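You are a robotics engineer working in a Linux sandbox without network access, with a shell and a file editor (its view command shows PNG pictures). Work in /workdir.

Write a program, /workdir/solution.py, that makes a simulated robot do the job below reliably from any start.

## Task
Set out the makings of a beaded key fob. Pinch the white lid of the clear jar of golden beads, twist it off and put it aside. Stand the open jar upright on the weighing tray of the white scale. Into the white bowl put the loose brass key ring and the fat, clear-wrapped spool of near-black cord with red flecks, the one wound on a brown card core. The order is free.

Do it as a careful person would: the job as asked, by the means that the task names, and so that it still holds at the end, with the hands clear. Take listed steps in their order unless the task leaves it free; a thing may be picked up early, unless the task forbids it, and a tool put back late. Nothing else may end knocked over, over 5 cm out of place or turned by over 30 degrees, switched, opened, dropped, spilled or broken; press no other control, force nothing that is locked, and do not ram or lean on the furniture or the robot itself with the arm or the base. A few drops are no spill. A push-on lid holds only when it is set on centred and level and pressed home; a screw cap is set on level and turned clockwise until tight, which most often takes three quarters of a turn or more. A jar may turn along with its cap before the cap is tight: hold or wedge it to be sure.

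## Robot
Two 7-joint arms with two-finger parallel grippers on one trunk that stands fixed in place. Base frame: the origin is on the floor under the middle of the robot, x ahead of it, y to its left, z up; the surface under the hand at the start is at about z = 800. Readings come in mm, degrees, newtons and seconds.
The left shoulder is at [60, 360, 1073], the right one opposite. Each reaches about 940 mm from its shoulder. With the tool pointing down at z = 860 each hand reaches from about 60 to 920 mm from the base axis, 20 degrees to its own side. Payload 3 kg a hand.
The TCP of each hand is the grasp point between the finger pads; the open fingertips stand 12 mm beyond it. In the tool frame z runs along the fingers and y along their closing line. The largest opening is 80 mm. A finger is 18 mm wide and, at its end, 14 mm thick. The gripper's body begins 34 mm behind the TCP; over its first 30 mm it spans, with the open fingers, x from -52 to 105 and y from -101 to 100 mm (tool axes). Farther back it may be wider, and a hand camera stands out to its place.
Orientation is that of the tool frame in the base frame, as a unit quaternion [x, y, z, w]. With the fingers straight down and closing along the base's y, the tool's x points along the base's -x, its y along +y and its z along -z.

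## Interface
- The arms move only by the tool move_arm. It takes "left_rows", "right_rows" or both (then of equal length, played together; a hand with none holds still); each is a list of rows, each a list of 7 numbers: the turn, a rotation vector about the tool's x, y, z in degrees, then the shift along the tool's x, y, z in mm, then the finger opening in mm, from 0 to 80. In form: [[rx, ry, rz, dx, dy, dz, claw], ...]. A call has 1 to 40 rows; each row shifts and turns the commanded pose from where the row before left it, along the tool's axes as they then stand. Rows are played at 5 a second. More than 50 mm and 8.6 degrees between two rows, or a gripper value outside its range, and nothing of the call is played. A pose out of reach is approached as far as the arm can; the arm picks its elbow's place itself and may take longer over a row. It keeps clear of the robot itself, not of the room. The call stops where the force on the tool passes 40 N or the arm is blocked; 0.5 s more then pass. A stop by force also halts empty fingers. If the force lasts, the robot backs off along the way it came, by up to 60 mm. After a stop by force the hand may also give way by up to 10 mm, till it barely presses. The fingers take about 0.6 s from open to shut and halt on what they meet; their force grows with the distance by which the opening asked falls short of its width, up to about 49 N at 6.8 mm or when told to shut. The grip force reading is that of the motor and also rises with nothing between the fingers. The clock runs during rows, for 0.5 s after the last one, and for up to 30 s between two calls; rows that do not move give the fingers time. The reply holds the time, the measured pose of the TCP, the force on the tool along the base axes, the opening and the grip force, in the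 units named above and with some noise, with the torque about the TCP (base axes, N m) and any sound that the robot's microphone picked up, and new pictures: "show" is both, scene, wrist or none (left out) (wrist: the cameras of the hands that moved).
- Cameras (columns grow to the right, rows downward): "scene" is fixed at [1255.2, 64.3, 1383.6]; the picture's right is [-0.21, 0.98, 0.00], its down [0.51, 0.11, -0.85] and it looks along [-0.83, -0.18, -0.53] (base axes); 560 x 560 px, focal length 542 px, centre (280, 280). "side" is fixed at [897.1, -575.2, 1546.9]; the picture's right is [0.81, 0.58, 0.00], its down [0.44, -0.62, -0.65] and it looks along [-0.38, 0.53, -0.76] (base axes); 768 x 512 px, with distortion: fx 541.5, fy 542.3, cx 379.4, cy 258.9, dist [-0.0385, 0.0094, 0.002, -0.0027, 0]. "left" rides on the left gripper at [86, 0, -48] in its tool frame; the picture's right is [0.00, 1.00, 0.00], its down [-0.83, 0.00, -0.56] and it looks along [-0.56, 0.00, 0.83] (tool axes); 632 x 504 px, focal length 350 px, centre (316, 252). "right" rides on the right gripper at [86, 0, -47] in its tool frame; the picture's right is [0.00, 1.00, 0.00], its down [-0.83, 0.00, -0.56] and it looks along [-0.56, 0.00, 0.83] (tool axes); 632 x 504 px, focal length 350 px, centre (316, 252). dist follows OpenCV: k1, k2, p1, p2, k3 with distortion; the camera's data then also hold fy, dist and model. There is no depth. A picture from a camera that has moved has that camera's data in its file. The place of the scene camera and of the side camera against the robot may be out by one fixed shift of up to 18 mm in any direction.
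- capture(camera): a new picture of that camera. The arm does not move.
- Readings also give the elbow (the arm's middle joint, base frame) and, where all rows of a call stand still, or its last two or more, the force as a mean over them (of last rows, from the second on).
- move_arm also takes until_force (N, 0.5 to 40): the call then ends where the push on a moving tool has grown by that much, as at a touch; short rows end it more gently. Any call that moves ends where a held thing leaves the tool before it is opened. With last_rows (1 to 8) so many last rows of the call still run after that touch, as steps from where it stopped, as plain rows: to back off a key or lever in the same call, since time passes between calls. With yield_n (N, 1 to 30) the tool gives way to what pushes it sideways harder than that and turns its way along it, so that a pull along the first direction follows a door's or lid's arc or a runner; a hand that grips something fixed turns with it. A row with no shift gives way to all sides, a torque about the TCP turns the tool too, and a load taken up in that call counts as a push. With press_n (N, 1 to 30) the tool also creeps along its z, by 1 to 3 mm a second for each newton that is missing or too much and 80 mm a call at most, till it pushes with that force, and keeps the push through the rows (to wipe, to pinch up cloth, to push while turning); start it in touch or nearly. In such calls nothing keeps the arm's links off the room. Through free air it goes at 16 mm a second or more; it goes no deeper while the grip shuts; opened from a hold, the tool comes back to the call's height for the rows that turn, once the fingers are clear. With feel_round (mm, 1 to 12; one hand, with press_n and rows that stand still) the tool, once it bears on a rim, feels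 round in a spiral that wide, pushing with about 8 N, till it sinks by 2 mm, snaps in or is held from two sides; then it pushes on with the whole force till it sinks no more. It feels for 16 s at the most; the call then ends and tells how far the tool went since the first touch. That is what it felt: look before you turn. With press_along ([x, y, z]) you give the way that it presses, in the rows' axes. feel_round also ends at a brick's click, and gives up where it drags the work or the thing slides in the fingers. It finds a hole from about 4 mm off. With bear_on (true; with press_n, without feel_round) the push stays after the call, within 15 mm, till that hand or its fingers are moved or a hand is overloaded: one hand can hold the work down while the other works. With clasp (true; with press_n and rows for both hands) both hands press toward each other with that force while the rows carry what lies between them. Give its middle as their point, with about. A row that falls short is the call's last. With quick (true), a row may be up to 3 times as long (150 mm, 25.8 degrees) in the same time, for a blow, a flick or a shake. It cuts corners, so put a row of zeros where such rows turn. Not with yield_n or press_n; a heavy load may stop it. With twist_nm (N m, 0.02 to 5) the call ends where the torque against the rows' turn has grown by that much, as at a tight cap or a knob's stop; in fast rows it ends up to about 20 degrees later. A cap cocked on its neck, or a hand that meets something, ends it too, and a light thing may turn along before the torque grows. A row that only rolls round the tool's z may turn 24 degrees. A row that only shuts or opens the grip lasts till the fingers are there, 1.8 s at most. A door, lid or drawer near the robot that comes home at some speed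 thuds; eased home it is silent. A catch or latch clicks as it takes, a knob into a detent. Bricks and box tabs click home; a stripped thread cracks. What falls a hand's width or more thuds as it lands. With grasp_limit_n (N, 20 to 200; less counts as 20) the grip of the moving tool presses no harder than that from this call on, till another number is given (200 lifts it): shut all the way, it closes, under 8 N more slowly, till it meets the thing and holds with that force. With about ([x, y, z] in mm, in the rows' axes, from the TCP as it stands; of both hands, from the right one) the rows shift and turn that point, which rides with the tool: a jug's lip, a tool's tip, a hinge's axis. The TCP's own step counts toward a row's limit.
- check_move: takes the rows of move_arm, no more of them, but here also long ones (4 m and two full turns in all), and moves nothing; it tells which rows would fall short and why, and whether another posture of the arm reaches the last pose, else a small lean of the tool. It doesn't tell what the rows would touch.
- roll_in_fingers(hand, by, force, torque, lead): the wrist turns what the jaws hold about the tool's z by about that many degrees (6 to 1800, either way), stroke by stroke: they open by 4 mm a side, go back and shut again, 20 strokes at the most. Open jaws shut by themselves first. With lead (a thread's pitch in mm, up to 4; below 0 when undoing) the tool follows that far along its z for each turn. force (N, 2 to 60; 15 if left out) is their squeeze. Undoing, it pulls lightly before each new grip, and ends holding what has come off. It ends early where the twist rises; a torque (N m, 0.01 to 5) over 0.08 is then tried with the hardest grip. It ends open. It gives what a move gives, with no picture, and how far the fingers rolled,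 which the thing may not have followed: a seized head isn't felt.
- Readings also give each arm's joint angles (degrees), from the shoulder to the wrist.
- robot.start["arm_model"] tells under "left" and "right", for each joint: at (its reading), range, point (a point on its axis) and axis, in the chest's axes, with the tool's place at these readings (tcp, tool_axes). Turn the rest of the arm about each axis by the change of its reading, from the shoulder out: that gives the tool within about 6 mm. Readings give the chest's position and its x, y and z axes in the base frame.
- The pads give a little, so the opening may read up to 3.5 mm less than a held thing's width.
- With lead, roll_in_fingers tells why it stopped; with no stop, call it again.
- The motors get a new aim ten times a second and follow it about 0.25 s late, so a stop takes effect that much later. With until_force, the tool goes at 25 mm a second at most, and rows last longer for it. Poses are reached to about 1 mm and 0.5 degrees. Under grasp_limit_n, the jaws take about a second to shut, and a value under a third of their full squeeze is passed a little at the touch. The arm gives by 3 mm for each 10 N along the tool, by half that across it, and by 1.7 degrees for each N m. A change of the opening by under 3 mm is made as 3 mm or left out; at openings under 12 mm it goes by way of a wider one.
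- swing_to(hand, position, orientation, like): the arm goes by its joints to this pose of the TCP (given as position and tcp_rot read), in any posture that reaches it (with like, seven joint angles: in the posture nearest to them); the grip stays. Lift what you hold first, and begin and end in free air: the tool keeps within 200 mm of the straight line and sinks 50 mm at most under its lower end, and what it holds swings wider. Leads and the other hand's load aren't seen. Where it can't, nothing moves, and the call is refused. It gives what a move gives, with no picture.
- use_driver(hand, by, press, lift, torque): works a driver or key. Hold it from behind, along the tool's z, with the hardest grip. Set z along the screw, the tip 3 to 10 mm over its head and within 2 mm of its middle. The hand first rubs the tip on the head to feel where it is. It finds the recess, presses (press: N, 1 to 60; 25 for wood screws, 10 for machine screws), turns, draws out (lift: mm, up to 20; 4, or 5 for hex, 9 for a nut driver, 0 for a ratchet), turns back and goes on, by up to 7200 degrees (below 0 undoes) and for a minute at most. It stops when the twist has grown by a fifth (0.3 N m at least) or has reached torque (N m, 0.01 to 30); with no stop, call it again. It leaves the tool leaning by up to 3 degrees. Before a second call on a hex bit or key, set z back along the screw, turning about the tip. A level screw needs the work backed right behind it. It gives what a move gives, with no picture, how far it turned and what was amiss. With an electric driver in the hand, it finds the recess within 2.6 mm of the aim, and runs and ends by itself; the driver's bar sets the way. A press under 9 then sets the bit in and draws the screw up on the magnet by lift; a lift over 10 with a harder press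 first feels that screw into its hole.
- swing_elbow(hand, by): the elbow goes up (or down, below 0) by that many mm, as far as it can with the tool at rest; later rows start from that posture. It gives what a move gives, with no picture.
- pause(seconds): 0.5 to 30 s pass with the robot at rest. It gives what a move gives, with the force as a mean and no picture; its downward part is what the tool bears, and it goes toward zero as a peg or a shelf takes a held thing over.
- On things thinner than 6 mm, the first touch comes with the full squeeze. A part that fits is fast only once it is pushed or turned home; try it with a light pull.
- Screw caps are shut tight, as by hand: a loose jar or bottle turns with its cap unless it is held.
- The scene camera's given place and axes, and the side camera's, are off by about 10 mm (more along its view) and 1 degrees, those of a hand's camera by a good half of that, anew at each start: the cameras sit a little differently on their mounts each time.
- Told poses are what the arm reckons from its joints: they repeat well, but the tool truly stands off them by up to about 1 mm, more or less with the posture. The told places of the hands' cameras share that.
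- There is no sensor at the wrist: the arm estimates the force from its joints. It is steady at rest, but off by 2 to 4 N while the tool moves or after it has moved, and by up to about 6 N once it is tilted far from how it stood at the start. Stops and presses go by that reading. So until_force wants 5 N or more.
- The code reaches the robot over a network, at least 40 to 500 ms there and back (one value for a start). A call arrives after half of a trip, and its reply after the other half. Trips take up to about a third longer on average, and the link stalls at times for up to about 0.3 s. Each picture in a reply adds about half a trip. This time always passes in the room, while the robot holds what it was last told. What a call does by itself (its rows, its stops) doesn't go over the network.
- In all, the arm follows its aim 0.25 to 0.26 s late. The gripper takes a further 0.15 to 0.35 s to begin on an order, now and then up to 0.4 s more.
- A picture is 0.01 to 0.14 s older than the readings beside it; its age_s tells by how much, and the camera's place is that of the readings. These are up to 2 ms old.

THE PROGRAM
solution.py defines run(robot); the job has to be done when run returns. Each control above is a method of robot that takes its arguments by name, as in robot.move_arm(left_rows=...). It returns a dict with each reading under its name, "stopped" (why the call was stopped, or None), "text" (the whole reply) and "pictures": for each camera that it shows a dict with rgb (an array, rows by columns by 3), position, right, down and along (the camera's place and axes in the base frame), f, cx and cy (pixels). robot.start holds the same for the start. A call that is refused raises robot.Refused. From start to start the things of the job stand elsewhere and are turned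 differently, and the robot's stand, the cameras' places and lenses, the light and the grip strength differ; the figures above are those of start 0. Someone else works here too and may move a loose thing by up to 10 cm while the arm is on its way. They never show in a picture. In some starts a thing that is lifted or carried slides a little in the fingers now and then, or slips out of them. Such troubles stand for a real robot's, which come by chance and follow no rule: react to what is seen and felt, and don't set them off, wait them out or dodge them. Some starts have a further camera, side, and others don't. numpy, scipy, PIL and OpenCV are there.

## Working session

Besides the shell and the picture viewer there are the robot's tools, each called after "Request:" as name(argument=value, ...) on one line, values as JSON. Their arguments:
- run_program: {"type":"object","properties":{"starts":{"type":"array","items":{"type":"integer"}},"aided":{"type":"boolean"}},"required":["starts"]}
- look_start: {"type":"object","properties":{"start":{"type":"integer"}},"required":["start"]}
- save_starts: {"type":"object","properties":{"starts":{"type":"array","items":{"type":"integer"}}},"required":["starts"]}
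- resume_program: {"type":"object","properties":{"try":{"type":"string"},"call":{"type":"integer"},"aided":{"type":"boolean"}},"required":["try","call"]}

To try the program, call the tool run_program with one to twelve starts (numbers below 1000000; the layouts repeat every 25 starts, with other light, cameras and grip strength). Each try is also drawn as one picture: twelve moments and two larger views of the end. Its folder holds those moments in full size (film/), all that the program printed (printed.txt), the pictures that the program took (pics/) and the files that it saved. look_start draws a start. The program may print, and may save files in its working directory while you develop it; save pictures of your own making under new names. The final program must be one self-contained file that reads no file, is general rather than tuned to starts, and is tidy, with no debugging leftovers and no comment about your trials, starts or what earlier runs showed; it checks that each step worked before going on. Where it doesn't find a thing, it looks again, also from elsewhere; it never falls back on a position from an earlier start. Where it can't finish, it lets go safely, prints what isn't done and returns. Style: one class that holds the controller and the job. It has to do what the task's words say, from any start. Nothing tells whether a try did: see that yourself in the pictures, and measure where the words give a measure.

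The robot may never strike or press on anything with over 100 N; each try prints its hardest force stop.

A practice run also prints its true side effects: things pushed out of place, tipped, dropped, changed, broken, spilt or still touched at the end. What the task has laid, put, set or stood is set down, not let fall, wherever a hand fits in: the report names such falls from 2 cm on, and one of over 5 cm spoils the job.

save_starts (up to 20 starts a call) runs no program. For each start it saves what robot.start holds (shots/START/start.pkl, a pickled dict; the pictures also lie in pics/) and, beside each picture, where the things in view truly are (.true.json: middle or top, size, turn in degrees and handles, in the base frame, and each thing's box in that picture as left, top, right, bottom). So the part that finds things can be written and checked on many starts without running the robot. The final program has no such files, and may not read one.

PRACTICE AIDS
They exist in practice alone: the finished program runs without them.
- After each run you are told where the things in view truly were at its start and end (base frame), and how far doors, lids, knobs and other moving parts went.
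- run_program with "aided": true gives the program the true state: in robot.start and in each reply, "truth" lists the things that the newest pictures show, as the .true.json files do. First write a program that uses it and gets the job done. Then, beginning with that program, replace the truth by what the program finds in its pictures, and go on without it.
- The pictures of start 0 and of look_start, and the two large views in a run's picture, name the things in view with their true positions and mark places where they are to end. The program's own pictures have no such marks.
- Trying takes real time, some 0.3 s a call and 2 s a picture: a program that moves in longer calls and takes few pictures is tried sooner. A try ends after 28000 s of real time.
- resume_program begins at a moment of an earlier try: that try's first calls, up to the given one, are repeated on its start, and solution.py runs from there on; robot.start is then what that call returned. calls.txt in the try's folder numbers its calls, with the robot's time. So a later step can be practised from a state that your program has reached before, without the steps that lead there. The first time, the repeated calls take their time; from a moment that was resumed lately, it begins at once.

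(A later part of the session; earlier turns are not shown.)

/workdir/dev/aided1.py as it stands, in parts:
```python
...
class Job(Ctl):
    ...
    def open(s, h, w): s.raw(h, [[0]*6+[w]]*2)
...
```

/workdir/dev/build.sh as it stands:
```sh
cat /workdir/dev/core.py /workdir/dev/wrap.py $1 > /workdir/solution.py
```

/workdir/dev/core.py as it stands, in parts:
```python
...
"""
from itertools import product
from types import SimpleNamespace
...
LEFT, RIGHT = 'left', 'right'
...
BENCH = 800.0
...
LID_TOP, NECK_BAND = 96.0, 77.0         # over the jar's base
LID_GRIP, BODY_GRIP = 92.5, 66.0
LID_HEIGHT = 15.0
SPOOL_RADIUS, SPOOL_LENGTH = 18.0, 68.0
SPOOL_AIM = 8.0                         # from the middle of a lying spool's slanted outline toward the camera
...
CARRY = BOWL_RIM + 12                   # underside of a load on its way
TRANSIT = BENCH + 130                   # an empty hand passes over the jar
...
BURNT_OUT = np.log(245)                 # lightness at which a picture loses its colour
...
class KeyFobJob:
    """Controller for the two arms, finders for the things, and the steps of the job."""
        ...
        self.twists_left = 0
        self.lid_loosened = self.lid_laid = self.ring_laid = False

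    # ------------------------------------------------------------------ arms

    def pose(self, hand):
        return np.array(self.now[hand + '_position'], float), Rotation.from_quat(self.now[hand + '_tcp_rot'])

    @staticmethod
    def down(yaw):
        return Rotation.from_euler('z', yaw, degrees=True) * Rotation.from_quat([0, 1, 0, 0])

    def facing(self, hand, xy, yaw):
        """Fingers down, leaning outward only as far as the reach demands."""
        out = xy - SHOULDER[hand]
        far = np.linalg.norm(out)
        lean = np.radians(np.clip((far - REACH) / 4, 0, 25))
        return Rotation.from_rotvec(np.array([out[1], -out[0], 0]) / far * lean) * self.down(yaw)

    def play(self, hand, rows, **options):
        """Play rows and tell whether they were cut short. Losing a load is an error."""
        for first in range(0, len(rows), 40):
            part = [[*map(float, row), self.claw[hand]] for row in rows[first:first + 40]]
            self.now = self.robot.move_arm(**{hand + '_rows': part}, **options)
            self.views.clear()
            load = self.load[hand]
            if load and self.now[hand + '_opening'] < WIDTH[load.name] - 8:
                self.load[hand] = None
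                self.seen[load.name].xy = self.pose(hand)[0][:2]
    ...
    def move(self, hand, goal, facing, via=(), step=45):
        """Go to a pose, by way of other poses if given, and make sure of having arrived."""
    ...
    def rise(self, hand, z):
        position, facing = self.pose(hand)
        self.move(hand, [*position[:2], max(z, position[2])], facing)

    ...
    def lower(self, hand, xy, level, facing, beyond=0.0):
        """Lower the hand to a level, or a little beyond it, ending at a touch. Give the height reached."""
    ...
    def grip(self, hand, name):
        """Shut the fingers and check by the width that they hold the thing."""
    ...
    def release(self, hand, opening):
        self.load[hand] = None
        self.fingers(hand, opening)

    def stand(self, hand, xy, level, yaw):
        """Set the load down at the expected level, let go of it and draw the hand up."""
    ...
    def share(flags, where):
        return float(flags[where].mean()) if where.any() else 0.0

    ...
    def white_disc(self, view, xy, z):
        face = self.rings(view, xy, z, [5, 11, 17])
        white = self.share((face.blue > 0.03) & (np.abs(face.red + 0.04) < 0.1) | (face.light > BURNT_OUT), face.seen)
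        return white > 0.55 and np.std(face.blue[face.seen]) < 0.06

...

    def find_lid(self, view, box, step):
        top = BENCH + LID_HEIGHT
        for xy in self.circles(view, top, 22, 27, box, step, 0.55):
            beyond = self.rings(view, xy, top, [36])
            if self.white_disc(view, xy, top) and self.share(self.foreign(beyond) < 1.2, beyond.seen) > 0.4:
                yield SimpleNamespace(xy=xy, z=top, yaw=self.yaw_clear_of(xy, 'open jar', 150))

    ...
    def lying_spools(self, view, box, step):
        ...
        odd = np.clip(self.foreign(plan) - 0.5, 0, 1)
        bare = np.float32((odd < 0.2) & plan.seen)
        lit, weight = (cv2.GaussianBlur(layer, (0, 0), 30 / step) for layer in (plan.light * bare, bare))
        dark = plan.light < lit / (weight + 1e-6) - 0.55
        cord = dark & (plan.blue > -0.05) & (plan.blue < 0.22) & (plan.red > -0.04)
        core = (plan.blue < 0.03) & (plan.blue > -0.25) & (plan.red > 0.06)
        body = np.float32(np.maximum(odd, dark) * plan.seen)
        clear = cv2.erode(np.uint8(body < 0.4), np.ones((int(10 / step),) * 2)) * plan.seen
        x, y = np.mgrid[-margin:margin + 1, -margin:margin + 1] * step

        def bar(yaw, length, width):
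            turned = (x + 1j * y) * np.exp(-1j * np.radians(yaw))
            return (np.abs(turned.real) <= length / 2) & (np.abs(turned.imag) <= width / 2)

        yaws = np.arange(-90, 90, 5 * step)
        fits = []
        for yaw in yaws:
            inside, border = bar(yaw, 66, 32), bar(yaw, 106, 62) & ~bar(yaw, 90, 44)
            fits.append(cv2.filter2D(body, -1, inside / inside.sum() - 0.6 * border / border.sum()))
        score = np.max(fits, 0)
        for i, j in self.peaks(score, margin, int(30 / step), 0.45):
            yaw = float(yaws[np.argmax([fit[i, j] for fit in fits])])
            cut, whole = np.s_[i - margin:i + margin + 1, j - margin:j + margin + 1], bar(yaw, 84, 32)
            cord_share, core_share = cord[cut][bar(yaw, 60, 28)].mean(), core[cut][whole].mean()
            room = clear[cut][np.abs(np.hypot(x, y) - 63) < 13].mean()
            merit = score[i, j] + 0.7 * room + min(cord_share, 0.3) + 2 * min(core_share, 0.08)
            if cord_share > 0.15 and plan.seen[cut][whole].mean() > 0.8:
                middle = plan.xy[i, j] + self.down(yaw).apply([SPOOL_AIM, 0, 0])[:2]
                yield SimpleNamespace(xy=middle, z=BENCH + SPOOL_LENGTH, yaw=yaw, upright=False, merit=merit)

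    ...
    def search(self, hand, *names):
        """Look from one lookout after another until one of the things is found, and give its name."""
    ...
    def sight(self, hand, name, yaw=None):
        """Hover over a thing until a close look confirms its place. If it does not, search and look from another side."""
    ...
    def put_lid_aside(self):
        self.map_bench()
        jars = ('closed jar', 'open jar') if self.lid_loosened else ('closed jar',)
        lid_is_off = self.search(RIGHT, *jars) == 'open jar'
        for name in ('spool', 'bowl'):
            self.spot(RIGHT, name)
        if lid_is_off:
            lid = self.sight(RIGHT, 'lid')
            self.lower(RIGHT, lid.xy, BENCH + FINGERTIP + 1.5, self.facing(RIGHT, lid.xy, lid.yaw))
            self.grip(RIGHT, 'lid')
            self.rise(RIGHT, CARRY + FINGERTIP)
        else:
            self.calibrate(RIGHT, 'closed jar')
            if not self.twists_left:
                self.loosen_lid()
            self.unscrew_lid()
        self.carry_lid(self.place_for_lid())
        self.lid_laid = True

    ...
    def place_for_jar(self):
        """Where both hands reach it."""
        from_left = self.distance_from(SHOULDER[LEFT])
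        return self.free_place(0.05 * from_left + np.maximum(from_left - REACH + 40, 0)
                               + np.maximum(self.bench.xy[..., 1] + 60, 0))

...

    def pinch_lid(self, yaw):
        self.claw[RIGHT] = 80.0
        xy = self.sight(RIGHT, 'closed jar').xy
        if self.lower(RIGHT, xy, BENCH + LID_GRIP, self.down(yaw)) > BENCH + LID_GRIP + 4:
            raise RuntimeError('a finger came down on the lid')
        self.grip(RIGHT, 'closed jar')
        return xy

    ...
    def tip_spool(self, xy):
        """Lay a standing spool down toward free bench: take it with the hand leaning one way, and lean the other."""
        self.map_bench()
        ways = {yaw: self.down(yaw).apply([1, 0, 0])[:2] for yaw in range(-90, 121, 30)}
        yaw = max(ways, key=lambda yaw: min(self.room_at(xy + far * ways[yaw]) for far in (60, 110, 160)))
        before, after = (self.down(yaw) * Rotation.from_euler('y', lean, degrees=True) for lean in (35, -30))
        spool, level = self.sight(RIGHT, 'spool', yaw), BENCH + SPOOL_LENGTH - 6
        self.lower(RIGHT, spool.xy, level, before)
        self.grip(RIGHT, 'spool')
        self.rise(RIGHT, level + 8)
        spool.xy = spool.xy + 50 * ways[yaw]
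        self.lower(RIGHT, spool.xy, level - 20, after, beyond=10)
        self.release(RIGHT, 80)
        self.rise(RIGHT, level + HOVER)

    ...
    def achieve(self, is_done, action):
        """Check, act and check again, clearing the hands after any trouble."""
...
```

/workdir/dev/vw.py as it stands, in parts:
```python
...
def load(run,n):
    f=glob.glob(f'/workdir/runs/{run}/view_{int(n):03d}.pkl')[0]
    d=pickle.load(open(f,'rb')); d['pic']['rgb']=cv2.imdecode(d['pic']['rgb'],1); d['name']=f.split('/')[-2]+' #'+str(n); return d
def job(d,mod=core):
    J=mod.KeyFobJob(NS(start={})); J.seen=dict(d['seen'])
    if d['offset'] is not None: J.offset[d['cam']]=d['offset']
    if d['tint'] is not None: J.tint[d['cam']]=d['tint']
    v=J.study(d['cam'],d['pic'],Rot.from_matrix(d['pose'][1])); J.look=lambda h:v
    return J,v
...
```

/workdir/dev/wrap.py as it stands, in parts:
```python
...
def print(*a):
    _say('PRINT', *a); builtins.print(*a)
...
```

Request:
run_program(starts=[97,108,109,110,111,112,113,114,115,116,117,118], aided=true)

```text
start 97: the program ran to its end; ended at 237 s after 125 calls; force stops 0; side effects: none; picture: runs/029_start97/film.png
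truly, at the start (base frame, mm): bead jar middle [673.0, -44.0, 846.0], turned -5.0 degrees; wrapped red and teal spool middle [661.0, -281.0, 818.0], turned -90.0 degrees; bead bowl top [648.0, 71.0, 807.0], turned 71.0 degrees; brass key ring middle [610.0, -74.0, 802.0], turned -82.0 degrees; bench scale pan top [628.0, 240.0, 818.0], turned -90.0 degrees; bead jar lid middle [673.0, -44.0, 889.0], turned -5.0 degrees; bench scale middle [610.0, 240.0, 809.0], turned -90.0 degrees; bench scale tare button middle [524.0, 185.0, 819.0], slid to -0.0 (shut 0.0, open 2.0); bead bowl middle [648.0, 71.0, 823.0], turned 71.0 degrees; wrapped coral spool middle [788.0, 186.0, 814.0], turned 72.0 degrees; wrapped ivory spool middle [804.0, 293.0, 814.0], turned 46.0 degrees; wrapped lilac spool middle [777.0, 141.0, 814.0], turned 174.0 degrees; empty bobbin middle [785.0, 395.0, 822.0], turned 110.0 degrees; jade blue cord spool middle [853.0, -91.0, 922.0], turned -90.0 degrees; blue cord cone middle [855.0, 350.0, 862.0], turned -90.0 degrees; blossom twin pack middle [835.0, 239.0, 814.0], turned -52.0 degrees
truly, at the end (base frame, mm): bead jar middle [618.0, 242.0, 864.0], turned -85.0 degrees; wrapped red and teal spool middle [640.0, 82.0, 840.0], turned -109.0 degrees; bead bowl top [649.0, 71.0, 807.0], turned 71.0 degrees; brass key ring middle [652.0, 70.0, 809.0], turned -157.0 degrees; bench scale pan top [628.0, 240.0, 818.0], turned -90.0 degrees; bead jar lid middle [555.0, -299.0, 807.0], turned 102.0 degrees; order card middle [570.0, 670.0, 800.0], turned -94.0 degrees; bench scale middle [610.0, 240.0, 809.0], turned -90.0 degrees; bench scale tare button middle [524.0, 185.0, 819.0], slid to -0.0 (shut 0.0, open 2.0); sponge middle [570.0,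 -750.0, 816.0]
truly, parts that move: bench scale tare button slides from 0 (shut) to 2 (open) mm: -0 at the start, -0 to -0 on the way, -0 at the end; mailing box lid turns from 0 (shut) to 115 (open) degrees: -0 at the start, -0 to -0 on the way, -0 at the end
Trouble: the closed jar slipped out of the fingers.
Done: the lid twisted off and put aside
Done: the open jar on the scale
Done: the key ring in the bowl
Done: the spool in the bowl

start 108: the program ran to its end; ended at 248 s after 127 calls; force stops 0; side effects: none; picture: runs/029_start108/film.png
truly, at the start (base frame, mm): bead jar middle [697.0, -98.0, 846.0], turned 143.0 degrees; wrapped red and teal spool middle [711.0, -281.0, 818.0], turned -90.0 degrees; bead bowl top [575.0, 48.0, 807.0], turned -82.0 degrees; brass key ring middle [574.0, -74.0, 802.0], turned -93.0 degrees; bench scale pan top [678.0, 240.0, 818.0], turned -90.0 degrees; bead jar lid middle [697.0, -98.0, 889.0], turned 143.0 degrees; bench scale tare button middle [574.0, 185.0, 819.0], slid to -0.0 (shut 0.0, open 2.0); bench scale middle [660.0, 240.0, 809.0], turned -90.0 degrees; bead bowl middle [575.0, 48.0, 823.0], turned -82.0 degrees; wrapped coral spool middle [838.0, 186.0, 814.0], turned 72.0 degrees; wrapped lilac spool middle [827.0, 141.0, 814.0], turned 174.0 degrees; wrapped ivory spool middle [854.0, 293.0, 814.0], turned 46.0 degrees; iceland blue cord spool middle [903.0, -2.0, 922.0], turned -90.0 degrees; navy twin pack middle [862.0, -211.0, 814.0], turned -93.0 degrees; sea blue cord spool middle [932.0, -3.0, 956.0], turned -90.0 degrees; blue cord cone middle [905.0, 350.0, 862.0], turned -90.0 degrees
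truly, at the end (base frame, mm): bead jar middle [682.0, 233.0, 864.0], turned 47.0 degrees; wrapped red and teal spool middle [558.0, 63.0, 836.0], turned -90.0 degrees; bead bowl top [576.0, 48.0, 807.0], turned -82.0 degrees; brass key ring middle [575.0, 49.0, 809.0], turned -97.0 degrees; bench scale pan top [678.0, 240.0, 818.0], turned -90.0 degrees; bead jar lid middle [610.0, -355.0, 807.0], turned -107.0 degrees; order card middle [620.0, 670.0, 800.0], turned -94.0 degrees; bench scale tare button middle [574.0, 185.0, 819.0], slid to -0.0 (shut 0.0, open 2.0); bench scale middle [660.0, 240.0, 809.0], turned -90.0 degrees
truly, parts that move: bench scale tare button slides from 0 (shut) to 2 (open) mm: -0 at the start, -0 to -0 on the way, -0 at the end; mailing box lid turns from 0 (shut) to 115 (open) degrees: -0 at the start, -0 to -0 on the way, -0 at the end
Trouble: the fingers closed to 0 mm, which is not the ring.
Done: the lid twisted off and put aside
Done: the open jar on the scale
Done: the key ring in the bowl
Done: the spool in the bowl

start 109: the program ran to its end; ended at 221 s after 108 calls; force stops 0; side effects: none; picture: runs/029_start109/film.png
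truly, at the start (base frame, mm): bead jar middle [649.0, -241.0, 846.0], turned -93.0 degrees; wrapped red and teal spool middle [761.0, -281.0, 818.0], turned -90.0 degrees; bead bowl top [675.0, 31.0, 807.0], turned 118.0 degrees; brass key ring middle [703.0, -64.0, 802.0], turned 60.0 degrees; bench scale pan top [728.0, 240.0, 818.0], turned -90.0 degrees; bead jar lid middle [649.0, -241.0, 889.0], turned -93.0 degrees; bench scale tare button middle [624.0, 185.0, 819.0], slid to -0.0 (shut 0.0, open 2.0); bench scale middle [710.0, 240.0, 809.0], turned -90.0 degrees; bead bowl middle [675.0, 31.0, 823.0], turned 118.0 degrees
truly, at the end (base frame, mm): bead jar middle [727.0, 241.0, 864.0], turned 172.0 degrees; wrapped red and teal spool middle [666.0, 41.0, 840.0], turned -103.0 degrees; bead bowl top [675.0, 31.0, 807.0], turned 118.0 degrees; brass key ring middle [673.0, 31.0, 809.0], turned -47.0 degrees; bench scale pan top [728.0, 240.0, 818.0], turned -90.0 degrees; bead jar lid middle [669.0, -357.0, 807.0], turned 17.0 degrees
truly, parts that move: bench scale tare button slides from 0 (shut) to 2 (open) mm: -0 at the start, -0 to -0 on the way, -0 at the end; mailing box lid turns from 0 (shut) to 115 (open) degrees: -0 at the start, -0 to -0 on the way, -0 at the end
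Done: the lid twisted off and put aside
Done: the open jar on the scale
Done: the key ring in the bowl
Done: the spool in the bowl

start 110: the program ran to its end; ended at 226 s after 110 calls; force stops 0; side effects: none; picture: runs/029_start110/film.png
truly, at the start (base frame, mm): bead jar middle [613.0, -125.0, 846.0], turned -131.0 degrees; wrapped red and teal spool middle [761.0, -231.0, 818.0], turned -90.0 degrees; bead bowl top [627.0, 121.0, 807.0], turned -90.0 degrees; brass key ring middle [745.0, 11.0, 802.0], turned 39.0 degrees; bench scale pan top [728.0, 290.0, 818.0], turned -90.0 degrees; bead jar lid middle [613.0, -125.0, 889.0], turned -131.0 degrees; bench scale tare button middle [624.0, 235.0, 819.0], slid to -0.0 (shut 0.0, open 2.0); bench scale middle [710.0, 290.0, 809.0], turned -90.0 degrees; bead bowl middle [627.0, 121.0, 823.0], turned -90.0 degrees; wrapped lilac spool middle [877.0, 192.0, 814.0], turned 174.0 degrees; wrapped coral spool middle [888.0, 236.0, 814.0], turned 72.0 degrees; wrapped ivory spool middle [904.0, 344.0, 814.0], turned 46.0 degrees; empty bobbin middle [885.0, 445.0, 822.0], turned 110.0 degrees
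truly, at the end (base frame, mm): bead jar middle [726.0, 283.0, 864.0], turned 139.0 degrees; wrapped red and teal spool middle [609.0, 136.0, 835.0], turned -88.0 degrees; bead bowl top [627.0, 121.0, 807.0], turned -90.0 degrees; brass key ring middle [627.0, 121.0, 809.0], turned -96.0 degrees; bench scale pan top [728.0, 290.0, 818.0], turned -90.0 degrees; bench scale tare button middle [624.0, 235.0, 819.0], slid to -0.0 (shut 0.0, open 2.0); bead jar lid middle [668.0, -296.0, 807.0], turned -22.0 degrees; sponge middle [670.0, -700.0, 816.0]
truly, parts that move: bench scale tare button slides from 0 (shut) to 2 (open) mm: -0 at the start, -0 to -0 on the way, -0 at the end; mailing box lid turns from 0 (shut) to 115 (open) degrees: -0 at the start, -0 to -0 on the way, -0 at the end
Done: the lid twisted off and put aside
Done: the open jar on the scale
Done: the key ring in the bowl
Done: the spool in the bowl

start 111: the program ran to its end; ended at 208 s after 107 calls; force stops 0; side effects: none; picture: runs/029_start111/film.png
truly, at the start (base frame, mm): bead jar middle [720.0, -199.0, 846.0], turned -91.0 degrees; wrapped red and teal spool middle [761.0, -281.0, 818.0], turned -90.0 degrees; bead bowl top [702.0, 72.0, 807.0], turned -180.0 degrees; brass key ring middle [741.0, -30.0, 802.0], turned 53.0 degrees; bench scale pan top [728.0, 240.0, 818.0], turned -90.0 degrees; bead jar lid middle [720.0, -199.0, 889.0], turned -91.0 degrees; bench scale tare button middle [624.0, 185.0, 819.0], slid to -0.0 (shut 0.0, open 2.0); bench scale middle [710.0, 240.0, 809.0], turned -90.0 degrees; bead bowl middle [702.0, 72.0, 823.0], turned -180.0 degrees; wrapped coral spool middle [888.0, 186.0, 814.0], turned 72.0 degrees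; wrapped lilac spool middle [877.0, 142.0, 814.0], turned 174.0 degrees; wrapped ivory spool middle [904.0, 294.0, 814.0], turned 46.0 degrees; empty bobbin middle [885.0, 395.0, 822.0], turned 110.0 degrees; empty bobbin middle [875.0, 440.0, 822.0], turned 70.0 degrees
truly, at the end (base frame, mm): bead jar middle [729.0, 242.0, 864.0], turned -178.0 degrees; wrapped red and teal spool middle [692.0, 83.0, 840.0], turned -105.0 degrees; bead bowl top [702.0, 72.0, 807.0], turned -180.0 degrees; brass key ring middle [700.0, 72.0, 809.0], turned -59.0 degrees; bench scale pan top [728.0, 240.0, 818.0], turned -90.0 degrees; bead jar lid middle [667.0, -352.0, 807.0], turned 19.0 degrees
truly, parts that move: bench scale tare button slides from 0 (shut) to 2 (open) mm: -0 at the start, -0 to -0 on the way, -0 at the end; mailing box lid turns from 0 (shut) to 115 (open) degrees: -0 at the start, -0 to -0 on the way, -0 at the end
Done: the lid twisted off and put aside
Done: the open jar on the scale
Done: the key ring in the bowl
Done: the spool in the bowl

start 112: the program ran to its end; ended at 214 s after 111 calls; force stops 0; side effects: none; picture: runs/029_start112/film.png
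truly, at the start (base frame, mm): bead jar middle [570.0, -204.0, 846.0], turned 118.0 degrees; wrapped red and teal spool middle [711.0, -331.0, 818.0], turned -90.0 degrees; bead bowl top [702.0, 3.0, 807.0], turned -158.0 degrees; brass key ring middle [608.0, -126.0, 802.0], turned 144.0 degrees; bench scale pan top [678.0, 190.0, 818.0], turned -90.0 degrees; bench scale tare button middle [574.0, 135.0, 819.0], slid to -0.0 (shut 0.0, open 2.0); bead jar lid middle [570.0, -204.0, 889.0], turned 118.0 degrees; bench scale middle [660.0, 190.0, 809.0], turned -90.0 degrees; bead bowl middle [702.0, 3.0, 823.0], turned -158.0 degrees; wrapped lilac spool middle [827.0, 92.0, 814.0], turned 174.0 degrees; wrapped coral spool middle [838.0, 136.0, 814.0], turned 72.0 degrees; wrapped ivory spool middle [854.0, 244.0, 814.0], turned 46.0 degrees; iceland blue cord spool middle [903.0, -52.0, 922.0], turned -90.0 degrees; blossom twin pack middle [885.0, 189.0, 814.0], turned -52.0 degrees; clear pack of orange cord middle [887.0, 64.0, 815.0], turned -90.0 degrees; wrapped dusky rose spool middle [849.0, -42.0, 815.0], turned -17.0 degrees
truly, at the end (base frame, mm): bead jar middle [684.0, 192.0, 864.0], turned 21.0 degrees; wrapped red and teal spool middle [684.0, 15.0, 834.0], turned -82.0 degrees; bead bowl top [703.0, 3.0, 807.0], turned -158.0 degrees; brass key ring middle [702.0, 2.0, 809.0], turned 90.0 degrees; bench scale pan top [678.0, 190.0, 818.0], turned -90.0 degrees; bead jar lid middle [613.0, -406.0, 807.0], turned -132.0 degrees; order card middle [620.0, 620.0, 800.0], turned -94.0 degrees
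truly, parts that move: bench scale tare button slides from 0 (shut) to 2 (open) mm: -0 at the start, -0 to -0 on the way, -0 at the end; mailing box lid turns from 0 (shut) to 115 (open) degrees: -0 at the start, -0 to -0 on the way, -0 at the end
Done: the lid twisted off and put aside
Done: the open jar on the scale
Done: the key ring in the bowl
Done: the spool in the bowl

start 113: the program ran to its end; ended at 268 s after 137 calls; force stops 0; side effects: none; picture: runs/029_start113/film.png
truly, at the start (base frame, mm): bead jar middle [680.0, -139.0, 846.0], turned -147.0 degrees; wrapped red and teal spool middle [661.0, -331.0, 818.0], turned -90.0 degrees; bead bowl top [553.0, -2.0, 807.0], turned -83.0 degrees; brass key ring middle [492.0, -122.0, 802.0], turned -93.0 degrees; bench scale pan top [628.0, 190.0, 818.0], turned -90.0 degrees; bench scale middle [610.0, 190.0, 809.0], turned -90.0 degrees; bench scale tare button middle [524.0, 135.0, 819.0], slid to -0.0 (shut 0.0, open 2.0); bead bowl middle [553.0, -2.0, 823.0], turned -83.0 degrees; wrapped lilac spool middle [777.0, 92.0, 814.0], turned 174.0 degrees; wrapped coral spool middle [788.0, 136.0, 814.0], turned 72.0 degrees; bead jar lid middle [680.0, -139.0, 889.0], turned -147.0 degrees; iceland blue cord spool middle [853.0, -52.0, 922.0], turned -90.0 degrees; sea blue cord spool middle [882.0, -53.0, 956.0], turned -90.0 degrees; prussian blue cord spool middle [853.0, -82.0, 922.0], turned -90.0 degrees; wave blue cord spool middle [882.0, -82.0, 956.0], turned -90.0 degrees; wrapped ivory spool middle [804.0, 244.0, 814.0], turned 46.0 degrees
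truly, at the end (base frame, mm): bead jar middle [627.0, 195.0, 864.0], turned 119.0 degrees; wrapped red and teal spool middle [548.0, 17.0, 831.0], turned -145.0 degrees; bead bowl top [554.0, 1.0, 807.0], turned -82.0 degrees; brass key ring middle [553.0, 1.0, 809.0], turned -96.0 degrees; bench scale pan top [628.0, 190.0, 818.0], turned -90.0 degrees; bead jar lid middle [562.0, -392.0, 807.0], turned -38.0 degrees; order card middle [570.0, 620.0, 800.0], turned -94.0 degrees; bench scale middle [610.0, 190.0, 809.0], turned -90.0 degrees
truly, parts that move: bench scale tare button slides from 0 (shut) to 2 (open) mm: -0 at the start, -0 to -0 on the way, -0 at the end; mailing box lid turns from 0 (shut) to 115 (open) degrees: -0 at the start, -0 to -0 on the way, -0 at the end
Trouble: the spool slipped out of the fingers.
Done: the lid twisted off and put aside
Done: the open jar on the scale
Done: the key ring in the bowl
Done: the spool in the bowl

start 114: the program ran to its end; ended at 220 s after 115 calls; force stops 0; side effects: none; picture: runs/029_start114/film.png
truly, at the start (base frame, mm): bead jar middle [606.0, -412.0, 846.0], turned -73.0 degrees; wrapped red and teal spool middle [711.0, -331.0, 818.0], turned -90.0 degrees; bead bowl top [656.0, 5.0, 807.0], turned 143.0 degrees; brass key ring middle [570.0, -107.0, 802.0], turned -99.0 degrees; bench scale pan top [678.0, 190.0, 818.0], turned -90.0 degrees; bead jar lid middle [606.0, -412.0, 889.0], turned -73.0 degrees; bench scale tare button middle [574.0, 135.0, 819.0], slid to -0.0 (shut 0.0, open 2.0)
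truly, at the end (base frame, mm): bead jar middle [674.0, 175.0, 864.0], turned -165.0 degrees; wrapped red and teal spool middle [639.0, 20.0, 835.0], turned -89.0 degrees; bead bowl top [656.0, 5.0, 807.0], turned 143.0 degrees; brass key ring middle [655.0, 6.0, 809.0], turned -175.0 degrees; bench scale pan top [678.0, 190.0, 818.0], turned -90.0 degrees; order card middle [620.0, 620.0, 800.0], turned -94.0 degrees; bead jar lid middle [613.0, -249.0, 807.0], turned 36.0 degrees
truly, parts that move: bench scale tare button slides from 0 (shut) to 2 (open) mm: -0 at the start, -0 to -0 on the way, -0 at the end; mailing box lid turns from 0 (shut) to 115 (open) degrees: -0 at the start, -0 to -0 on the way, -0 at the end
Done: the lid twisted off and put aside
Done: the open jar on the scale
Done: the key ring in the bowl
Done: the spool in the bowl

start 115: the program ran to its end; ended at 242 s after 122 calls; force stops 0; side effects: none; picture: runs/029_start115/film.png
truly, at the start (base frame, mm): bead jar middle [636.0, -260.0, 846.0], turned -88.0 degrees; wrapped red and teal spool middle [761.0, -281.0, 818.0], turned -90.0 degrees; bead bowl top [645.0, 33.0, 807.0], turned 18.0 degrees; brass key ring middle [618.0, -66.0, 802.0], turned -32.0 degrees; bench scale pan top [728.0, 240.0, 818.0], turned -90.0 degrees; bench scale tare button middle [624.0, 185.0, 819.0], slid to -0.0 (shut 0.0, open 2.0); bead jar lid middle [636.0, -260.0, 889.0], turned -88.0 degrees; bead bowl middle [645.0, 33.0, 823.0], turned 18.0 degrees; bench scale middle [710.0, 240.0, 809.0], turned -90.0 degrees
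truly, at the end (base frame, mm): bead jar middle [734.0, 235.0, 864.0], turned -174.0 degrees; wrapped red and teal spool middle [635.0, 43.0, 839.0], turned -98.0 degrees; bead bowl top [644.0, 33.0, 807.0], turned 19.0 degrees; brass key ring middle [645.0, 33.0, 809.0], turned -108.0 degrees; bench scale pan top [728.0, 240.0, 818.0], turned -90.0 degrees; bead jar lid middle [661.0, -386.0, 807.0], turned 26.0 degrees
truly, parts that move: bench scale tare button slides from 0 (shut) to 2 (open) mm: -0 at the start, -0 to -0 on the way, -0 at the end; mailing box lid turns from 0 (shut) to 115 (open) degrees: -0 at the start, -0 to -0 on the way, -0 at the end
Trouble: the closed jar slipped out of the fingers.
Done: the lid twisted off and put aside
Done: the open jar on the scale
Done: the key ring in the bowl
Done: the spool in the bowl

start 116: the program ran to its end; ended at 240 s after 111 calls; force stops 0; side effects: none; picture: runs/029_start116/film.png
truly, at the start (base frame, mm): bead jar middle [633.0, -258.0, 846.0], turned -59.0 degrees; wrapped red and teal spool middle [761.0, -331.0, 818.0], turned -90.0 degrees; bead bowl top [682.0, -21.0, 807.0], turned 66.0 degrees; brass key ring middle [711.0, -126.0, 802.0], turned -142.0 degrees; bench scale pan top [728.0, 190.0, 818.0], turned -90.0 degrees; bead jar lid middle [633.0, -258.0, 889.0], turned -59.0 degrees; bench scale tare button middle [624.0, 135.0, 819.0], slid to -0.0 (shut 0.0, open 2.0); bead bowl middle [682.0, -21.0, 823.0], turned 66.0 degrees; bench scale middle [710.0, 190.0, 809.0], turned -90.0 degrees; wrapped lilac spool middle [877.0, 91.0, 814.0], turned 174.0 degrees; wrapped coral spool middle [888.0, 136.0, 814.0], turned 72.0 degrees; navy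 twin pack middle [912.0, -261.0, 814.0], turned -93.0 degrees; jade blue cord spool middle [953.0, -141.0, 922.0], turned -90.0 degrees; slate twin pack middle [920.0, -214.0, 814.0], turned -110.0 degrees
truly, at the end (base frame, mm): bead jar middle [724.0, 189.0, 864.0], turned -157.0 degrees; wrapped red and teal spool middle [664.0, -7.0, 834.0], turned -87.0 degrees; bead bowl top [682.0, -21.0, 807.0], turned 65.0 degrees; brass key ring middle [682.0, -22.0, 809.0], turned 110.0 degrees; bench scale pan top [728.0, 190.0, 818.0], turned -90.0 degrees; bead jar lid middle [663.0, -415.0, 807.0], turned 51.0 degrees; order card middle [670.0, 620.0, 800.0], turned -94.0 degrees
truly, parts that move: bench scale tare button slides from 0 (shut) to 2 (open) mm: -0 at the start, -0 to -0 on the way, -0 at the end; mailing box lid turns from 0 (shut) to 115 (open) degrees: -0 at the start, -0 to -0 on the way, -0 at the end
Done: the lid twisted off and put aside
Done: the open jar on the scale
Done: the key ring in the bowl
Done: the spool in the bowl

start 117: the program ran to its end; ended at 233 s after 112 calls; force stops 0; side effects: none; picture: runs/029_start117/film.png
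truly, at the start (base frame, mm): bead jar middle [690.0, -85.0, 846.0], turned 29.0 degrees; wrapped red and teal spool middle [661.0, -281.0, 818.0], turned -90.0 degrees; bead bowl top [567.0, 60.0, 807.0], turned -49.0 degrees; brass key ring middle [605.0, -73.0, 802.0], turned 86.0 degrees; bench scale pan top [628.0, 240.0, 818.0], turned -90.0 degrees; bench scale tare button middle [524.0, 185.0, 819.0], slid to -0.0 (shut 0.0, open 2.0); bench scale middle [610.0, 240.0, 809.0], turned -90.0 degrees; bead bowl middle [567.0, 60.0, 823.0], turned -49.0 degrees; bead jar lid middle [690.0, -85.0, 889.0], turned 29.0 degrees; wrapped lilac spool middle [777.0, 142.0, 814.0], turned 174.0 degrees; wrapped coral spool middle [788.0, 186.0, 814.0], turned 72.0 degrees; wrapped ivory spool middle [804.0, 294.0, 814.0], turned 46.0 degrees; empty bobbin middle [785.0, 395.0, 822.0], turned 110.0 degrees; blossom twin pack middle [835.0, 239.0, 814.0], turned -52.0 degrees; navy twin pack middle [812.0, -210.0, 814.0], turned -93.0 degrees; iceland blue cord spool middle [853.0, -2.0, 922.0], turned -90.0 degrees
truly, at the end (base frame, mm): bead jar middle [631.0, 246.0, 864.0], turned -63.0 degrees; wrapped red and teal spool middle [556.0, 71.0, 839.0], turned -99.0 degrees; bead bowl top [567.0, 60.0, 807.0], turned -50.0 degrees; brass key ring middle [566.0, 60.0, 809.0], turned 100.0 degrees; bench scale pan top [628.0, 240.0, 818.0], turned -90.0 degrees; bead jar lid middle [569.0, -347.0, 807.0], turned 139.0 degrees; order card middle [570.0, 670.0, 800.0], turned -94.0 degrees; bench scale middle [610.0, 240.0, 809.0], turned -90.0 degrees; bench scale tare button middle [524.0, 185.0, 819.0], slid to -0.0 (shut 0.0, open 2.0); sponge middle [570.0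, -750.0, 816.0]
truly, parts that move: bench scale tare button slides from 0 (shut) to 2 (open) mm: -0 at the start, -0 to -0 on the way, -0 at the end; mailing box lid turns from 0 (shut) to 115 (open) degrees: -0 at the start, -0 to -0 on the way, -0 at the end
Done: the lid twisted off and put aside
Done: the open jar on the scale
Done: the key ring in the bowl
Done: the spool in the bowl

start 118: the program ran to its end; ended at 220 s after 111 calls; force stops 0; side effects: none; picture: runs/029_start118/film.png
truly, at the start (base frame, mm): bead jar middle [713.0, -242.0, 846.0], turned 100.0 degrees; wrapped red and teal spool middle [761.0, -331.0, 818.0], turned -90.0 degrees; bead bowl top [652.0, -5.0, 807.0], turned 138.0 degrees; brass key ring middle [611.0, -117.0, 802.0], turned 169.0 degrees; bench scale pan top [728.0, 190.0, 818.0], turned -90.0 degrees; bench scale tare button middle [624.0, 135.0, 819.0], slid to -0.0 (shut 0.0, open 2.0); bead jar lid middle [713.0, -242.0, 889.0], turned 100.0 degrees; bead bowl middle [652.0, -5.0, 823.0], turned 138.0 degrees; bench scale middle [710.0, 190.0, 809.0], turned -90.0 degrees
truly, at the end (base frame, mm): bead jar middle [730.0, 186.0, 864.0], turned 27.0 degrees; wrapped red and teal spool middle [632.0, 13.0, 835.0], turned -85.0 degrees; bead bowl top [650.0, 0.0, 807.0], turned 136.0 degrees; brass key ring middle [650.0, 1.0, 809.0], turned 97.0 degrees; bench scale pan top [728.0, 190.0, 818.0], turned -90.0 degrees; bead jar lid middle [658.0, -400.0, 807.0], turned -150.0 degrees; order card middle [670.0, 620.0, 800.0], turned -94.0 degrees
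truly, parts that move: bench scale tare button slides from 0 (shut) to 2 (open) mm: -0 at the start, -0 to -0 on the way, -0 at the end; mailing box lid turns from 0 (shut) to 115 (open) degrees: -0 at the start, -0 to -0 on the way, -0 at the end
Done: the lid twisted off and put aside
Done: the open jar on the scale
Done: the key ring in the bowl
Done: the spool in the bowl
```

```bash
cd /workdir; for s in 97 115; do grep -B4 -A0 "PRINT Trouble" runs/029_start$s/log.txt | cut -c1-170; done; grep -B12 "PRINT Trouble" runs/029_start108/log.txt | cut -c1-170; echo; sed -n 19,36p runs/029_start109/log.txt | cut -c1-150
```

```text
      spot ['right', 'closed jar'] -> {'xy': [674.33, -44.88], 'z': 896.0, 'yaw': 0.0} 
#13 19.4 r loosen_lid.pinch_lid.lower 15 [674.3, -44.9, 892.9] [0, 0, 0] F [-0.4, 0.9, -0.8] o 80.0 0.0 
#14 21.5 r pinch_lid.grip.fingers 2 [674.3, -44.9, 892.9] [0, 0, 0] F [-0.2, 0.9, -0.5] o 49.6 36.6 
#15 22.9 r loosen_lid.rise.move 3 [673.9, -45.0, 950.5] [0, 0, 0] F [0.2, 0.2, 0.3] o 39.7 0.0 stopped in row 3 (right hand): the held thing left the tool; the commanded 
PRINT Trouble: the closed jar slipped out of the fingers.
      spot ['right', 'closed jar'] -> {'xy': [635.18, -260.08], 'z': 896.0, 'yaw': 0.0} 
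#13 21.3 r loosen_lid.pinch_lid.lower 15 [635.8, -260.4, 893.0] [0, 0, 0] F [0.3, -0.3, 0.4] o 79.9 0.2 
#14 23.2 r pinch_lid.grip.fingers 2 [635.7, -260.4, 893.0] [0, 0, 0] F [0.3, -0.1, 0.5] o 49.8 50.5 
#15 24.6 r loosen_lid.rise.move 3 [635.9, -260.1, 950.1] [0, 0, 0] F [0.2, 0.3, -2.1] o 39.9 0.0 stopped in row 3 (right hand): the held thing left the tool; the commande
PRINT Trouble: the closed jar slipped out of the fingers.
      spot ['right', 'bowl'] -> {'xy': [573.23, 48.14], 'z': 846.0, 'yaw': 0.0} 
      bowl_contents [] -> (False, False) 
#65 142.5 r search.travel.move 9 [518.4, -229.0, 1129.7] [0, 0, 0] F [-0.1, -0.4, 1.0] o 79.7 0.1 
#66 look r
      spot ['right', 'ring'] -> {'xy': [576.0, -78.0], 'z': 802.0, 'yaw': 91.26} 
#67 146.4 r sight.travel.move 14 [575.5, -80.4, 860.6] [0, 0, 91] F [0.9, -0.3, -0.3] o 47.5 0.2 
#68 look r
      spot ['right', 'ring'] -> {'xy': [573.0, -74.0], 'z': 802.0, 'yaw': 89.89} 
#69 147.7 r put_ring_in_bowl.lower.move 1 [572.8, -73.9, 860.7] [0, 0, 90] F [0.4, 0.2, -0.9] o 47.5 0.0 
#70 151.8 r achieve.put_ring_in_bowl.lower 22 [573.2, -73.6, 812.5] [0, 0, 90] F [0.0, 0.0, 0.8] o 47.5 0.0 stopped in row 17 (right hand): the force on the tool changed 
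#71 152.7 r run.achieve.put_ring_in_bowl 1 [573.0, -73.7, 813.5] [0, 0, 90] F [0.3, -0.4, 0.7] o 47.5 0.0 
#72 154.5 r put_ring_in_bowl.grip.fingers 2 [573.0, -73.8, 813.4] [0, 0, 90] F [0.3, -0.4, 0.7] o 0.0 30.1 
PRINT Trouble: the fingers closed to 0 mm, which is not the ring.

      calibrate ['right', 'closed jar'] -> None [ 6.  -1.6]
      free_place [] -> [645. -89.] 
      spot ['right', 'closed jar'] -> {'xy': [647.01, -240.24], 'z': 896.0, 'yaw': 0.0} 
#13 21.2 r loosen_lid.pinch_lid.lower 15 [647.2, -240.8, 892.5] [0, 0, 0] F [0.6, -0.8, 1.8] o 80.0 0.1 
#14 23.1 r pinch_lid.grip.fingers 2 [647.2, -240.8, 892.6] [0, 0, -1] F [0.8, -0.8, 1.5] o 49.9 42.6 
#15 24.4 r loosen_lid.rise.move 3 [646.5, -240.9, 950.3] [0, 0, -1] F [0.1, 0.7, -0.9] o 49.9 43.2 
#16 26.6 r put_lid_aside.loosen_lid.move 7 [645.4, -89.1, 951.0] [0, 0, 0] F [-0.3, 0.2, -1.4] o 49.9 43.1 
#17 29.0 r put_lid_aside.loosen_lid.move 9 [644.8, -131.7, 971.4] [36, -19, 24] F [-3.8, -1.3, -1.6] o 49.9 43.2 
#18 32.7 l put_lid_aside.loosen_lid.move 15 [645.2, -34.1, 965.6] [0, -50, -90] F [0.9, 1.6, 0.0] o 80.0 0.0 
#19 34.9 l put_lid_aside.loosen_lid.move 8 [645.1, -89.3, 920.3] [0, -50, -90] F [0.2, 1.6, -1.6] o 80.0 0.0 
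#20 37.1 l loosen_lid.grip.fingers 2 [645.2, -88.8, 919.8] [0, -50, -90] F [5.1, 1.9, -3.9] o 58.9 42.7 
#21 41.7 r achieve.put_lid_aside.loosen_lid 20 [645.1, -133.3, 973.5] [-36, -19, 156] F [-1.0, 0.3, -1.7] o 49.9 43.0 
#22 43.0 l loosen_lid.release.fingers 2 [645.2, -89.2, 920.7] [0, -50, -90] F [-0.3, 2.9, -3.2] o 79.7 0.0 
#23 44.2 l put_lid_aside.loosen_lid.move 3 [645.1, -5.3, 990.0] [0, -50, -90] F [1.1, 0.5, -2.8] o 79.7 0.2 
#24 47.5 l park.travel.move 13 [437.5, 459.8, 1129.8] [0, 0, 0] F [1.7, -0.1, -2.6] o 79.7 0.1 
#25 53.7 r put_lid_aside.loosen_lid.move 27 [645.1, -88.9, 922.9] [0, 0, 1] F [0.3, 0.9, -0.7] o 49.9 43.2 
#26 57.6 r loosen_lid.stand.lower 21 [644.6, -88.3, 894.1] [0, 0, 0] F [1.0, -0.4, 0.6] o 49.9 43.0 stopped in row 16 (right hand): the force on the t
#27 58.8 r stand.release.fingers 2 [644.6, -88.4, 894.0] [0, 0, 0] F [1.0, -0.2, 0.5] o 71.9 0.1 
```

```bash
cd /workdir/dev; python3 vw.py 028_start102:21,23,25
```

```text
(no output)
```

View /tmp/a.png

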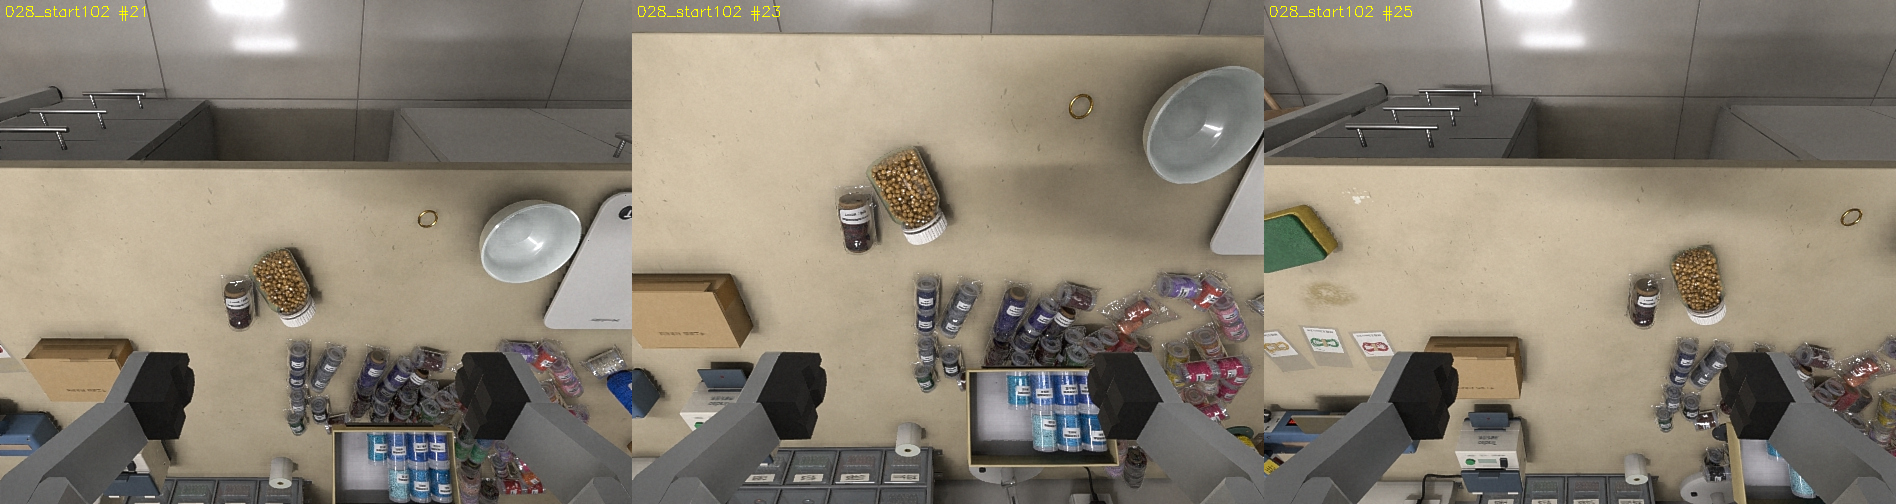

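```bash
cd /workdir/dev; export OMP_NUM_THREADS=1 OPENBLAS_NUM_THREADS=1; python3 - <<'E'
s=open('core.py').read()
def rep(a,b):
    global s
    assert s.count(a)==1,(s.count(a),a)
    s=s.replace(a,b)
rep('''LID_HEIGHT = 15.0
''','''LID_HEIGHT, JAR_RADIUS = 15.0, 30.0
''')
rep('''    @staticmethod
    def peaks(''','''    @staticmethod
    def white(plan):
        return (plan.blue > 0.03) & (np.abs(plan.red + 0.04) < 0.1) | (plan.light > BURNT_OUT)

    @staticmethod
    def bar(margin, step, yaw, length, width, shift=0):
        """The cells of a square window that a turned bar covers."""
        x, y = np.mgrid[-margin:margin + 1, -margin:margin + 1] * step
        turned = (x + 1j * y) * np.exp(-1j * np.radians(yaw)) - shift
        return (np.abs(turned.real) <= length / 2) & (np.abs(turned.imag) <= width / 2)

    @staticmethod
    def peaks(''')
rep('''        white = self.share((face.blue > 0.03) & (np.abs(face.red + 0.04) < 0.1) | (face.light > BURNT_OUT), face.seen)
        return white > 0.55 and''','''        return self.share(self.white(face), face.seen) > 0.55 and''')
rep('''        x, y = np.mgrid[-margin:margin + 1, -margin:margin + 1] * step

        def bar(yaw, length, width):
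            turned = (x + 1j * y) * np.exp(-1j * np.radians(yaw))
            return (np.abs(turned.real) <= length / 2) & (np.abs(turned.imag) <= width / 2)

        yaws =''','''        surroundings = np.abs(np.hypot(*np.mgrid[-margin:margin + 1, -margin:margin + 1]) * step - 63) < 13
        bar = partial(self.bar, margin, step)
        yaws =''')
rep('''            room = clear[cut][np.abs(np.hypot(x, y) - 63) < 13].mean()
            merit = score[i, j] + 0.7 * room +''','''            merit = score[i, j] + 0.7 * clear[cut][surroundings].mean() +''')
rep('from itertools','from functools import partial\nfrom itertools')
rep('''    def find_lid(self''','''    def find_fallen_jar(self, view, box, step):
        """The lid, a white band at the end of a golden bar, and the heading from it to the base. It is seen best side-on."""
        margin = int(84 / step)
        plan = self.plan(view, BENCH + JAR_RADIUS, box, step, margin * step)
        gold, white = (np.float32(flags & plan.seen) for flags in (plan.blue < -0.1, self.white(plan)))
        headings = np.arange(-100, 260, 5 * step)
        fits = []
        for heading in headings:
            body, lid = self.bar(margin, step, heading, 66, 52, shift=46), self.bar(margin, step, heading, 18, 52)
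            fits.append(cv2.filter2D(gold, -1, body / body.sum()) * cv2.filter2D(white, -1, lid / lid.sum()))
        for i, j in self.peaks(np.max(fits, 0), margin, margin, 0.25):
            heading = float(headings[np.argmax([fit[i, j] for fit in fits])])
            yield SimpleNamespace(xy=plan.xy[i, j], z=BENCH + LID_TOP, yaw=heading % 180 - 90, heading=heading, fit=np.max(fits, 0)[i, j])

    def find_lid(self''')
open('core.py','w').write(s)
E
cat > t3.py <<'E'
from vw import *
for run,n in [('028_start102',n) for n in (6,21,23,25,27,29,31)]+[('029_start109',6),('029_start97',6)]:
    d=load(run,n); J,v=job(d)
    print(run,n,[(t.xy,t.heading,round(t.fit,2)) for t in J.find_fallen_jar(v,core.AREA,2.0)])
E
python3 t3.py; cat extra.py
```

```text
028_start102 6 [(array([ 658., -374.]), 150.0, np.float32(0.63)), (array([ 662., -376.]), 150.0, np.float32(0.63)), (array([ 548., -362.]), 10.0, np.float32(0.35))]
028_start102 21 [(array([ 778., -256.]), 200.0, np.float32(0.82)), (array([ 742., -330.]), 100.0, np.float32(0.43))]
028_start102 23 [(array([ 778., -256.]), 200.0, np.float32(0.88))]
028_start102 25 [(array([ 780., -260.]), 200.0, np.float32(0.84)), (array([ 740., -338.]), 90.0, np.float32(0.35))]
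028_start102 27 [(array([ 736., -316.]), 130.0, np.float32(0.53))]
028_start102 29 [(array([ 772., -248.]), 210.0, np.float32(0.87))]
028_start102 31 [(array([ 774., -254.]), 200.0, np.float32(0.9))]
029_start109 6 [(array([ 692., -244.]), 170.0, np.float32(0.37))]
029_start97 6 [(array([698., -12.]), 220.0, np.float32(0.64))]

def _main(J):
    J.offset['right'] = np.array([0, -4.7])
    J.clear_hands()
    J.search(RIGHT, 'bowl')
    print(J.achieve(J.spool_is_in_bowl, J.put_spool_in_bowl))
```

```bash
cd /workdir/dev; export OMP_NUM_THREADS=1 OPENBLAS_NUM_THREADS=1; python3 - <<'E'
s=open('core.py').read()
def rep(a,b):
    global s
    assert s.count(a)==1,(s.count(a),a)
    s=s.replace(a,b)
rep("margin, margin, 0.25):","margin, margin, 0.5):")
rep('''    @staticmethod
    def down(yaw):
        return Rotation.from_euler('z', yaw, degrees=True) * Rotation.from_quat([0, 1, 0, 0])
''','''    @staticmethod
    def down(yaw, lean=0):
        """Fingers down. A lean about the closing line raises the camera's side."""
        return Rotation.from_euler('ZY', [yaw, 180 + lean], degrees=True)
''')
rep('''        before, after = (self.down(yaw) * Rotation.from_euler('y', lean, degrees=True) for lean in (35, -30))
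''','')
rep("self.lower(RIGHT, spool.xy, level, before)","self.lower(RIGHT, spool.xy, level, self.down(yaw, 35))")
rep("level - 20, after, beyond=10)","level - 20, self.down(yaw, -30), beyond=10)")
rep('''        jars = ('closed jar', 'open jar') if self.lid_loosened else ('closed jar',)
        lid_is_off = self.search(RIGHT, *jars) == 'open jar'
''','''        try:
            jar = self.search(RIGHT, 'closed jar', *['open jar'] * self.lid_loosened)
        except RuntimeError:
            return self.stand_jar_up()
''')
rep("        if lid_is_off:\n","        if jar == 'open jar':\n")
rep('''    def pinch_lid(self''','''    def stand_jar_up(self):
        """Take a fallen jar by its lid and swing it upright. If the wrist cannot, lay it the other way round for now."""
        place, level = self.place_for_jar(), BENCH + JAR_RADIUS
        self.search(RIGHT, 'fallen jar')
        self.claw[RIGHT] = 70.0
        jar = self.sight(RIGHT, 'fallen jar')
        awkward = jar.heading > 120
        facing = self.down(jar.heading - 180) if awkward else self.down(jar.heading, -20)
        if self.lower(RIGHT, jar.xy, level, facing) > level + 4:
            raise RuntimeError('the hand met something beside the fallen jar')
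        self.grip(RIGHT, 'closed jar')
        self.rise(RIGHT, CARRY + JAR_RADIUS)
        if awkward:
            self.move(RIGHT, [*place, CARRY + JAR_RADIUS], self.down(100))
            return self.stand(RIGHT, place, level, 100)
        self.move(RIGHT, [*place, CARRY + JAR_RADIUS], self.down(-90, -20))
        self.move(RIGHT, [*place, CARRY + LID_GRIP], self.down(-90, 70))
        self.lower(RIGHT, place, BENCH + LID_TOP - LID_HEIGHT / 2, self.down(-90, 70), beyond=10)
        self.release(RIGHT, 80)
        self.rise(RIGHT, TRANSIT + 60)

    def pinch_lid(self''')
open('core.py','w').write(s)
E
python3 -c "
from core import *
for y,l in((30,20),(-90,70)):
    print((KeyFobJob.down(y,l).inv()*Rotation.from_euler('z', y, degrees=True) * Rotation.from_quat([0, 1, 0, 0])*Rotation.from_euler('y',l,degrees=True)).magnitude())"
cat > extra.py <<'E'

def _main(J):
    J.offset['right'] = np.array([-6.2, -2.9])
    print(J.achieve(J.lid_is_aside, J.put_lid_aside))
E
sh build.sh /workdir/dev/extra.py
```

```text
0.0
3.3306690738754696e-16
```

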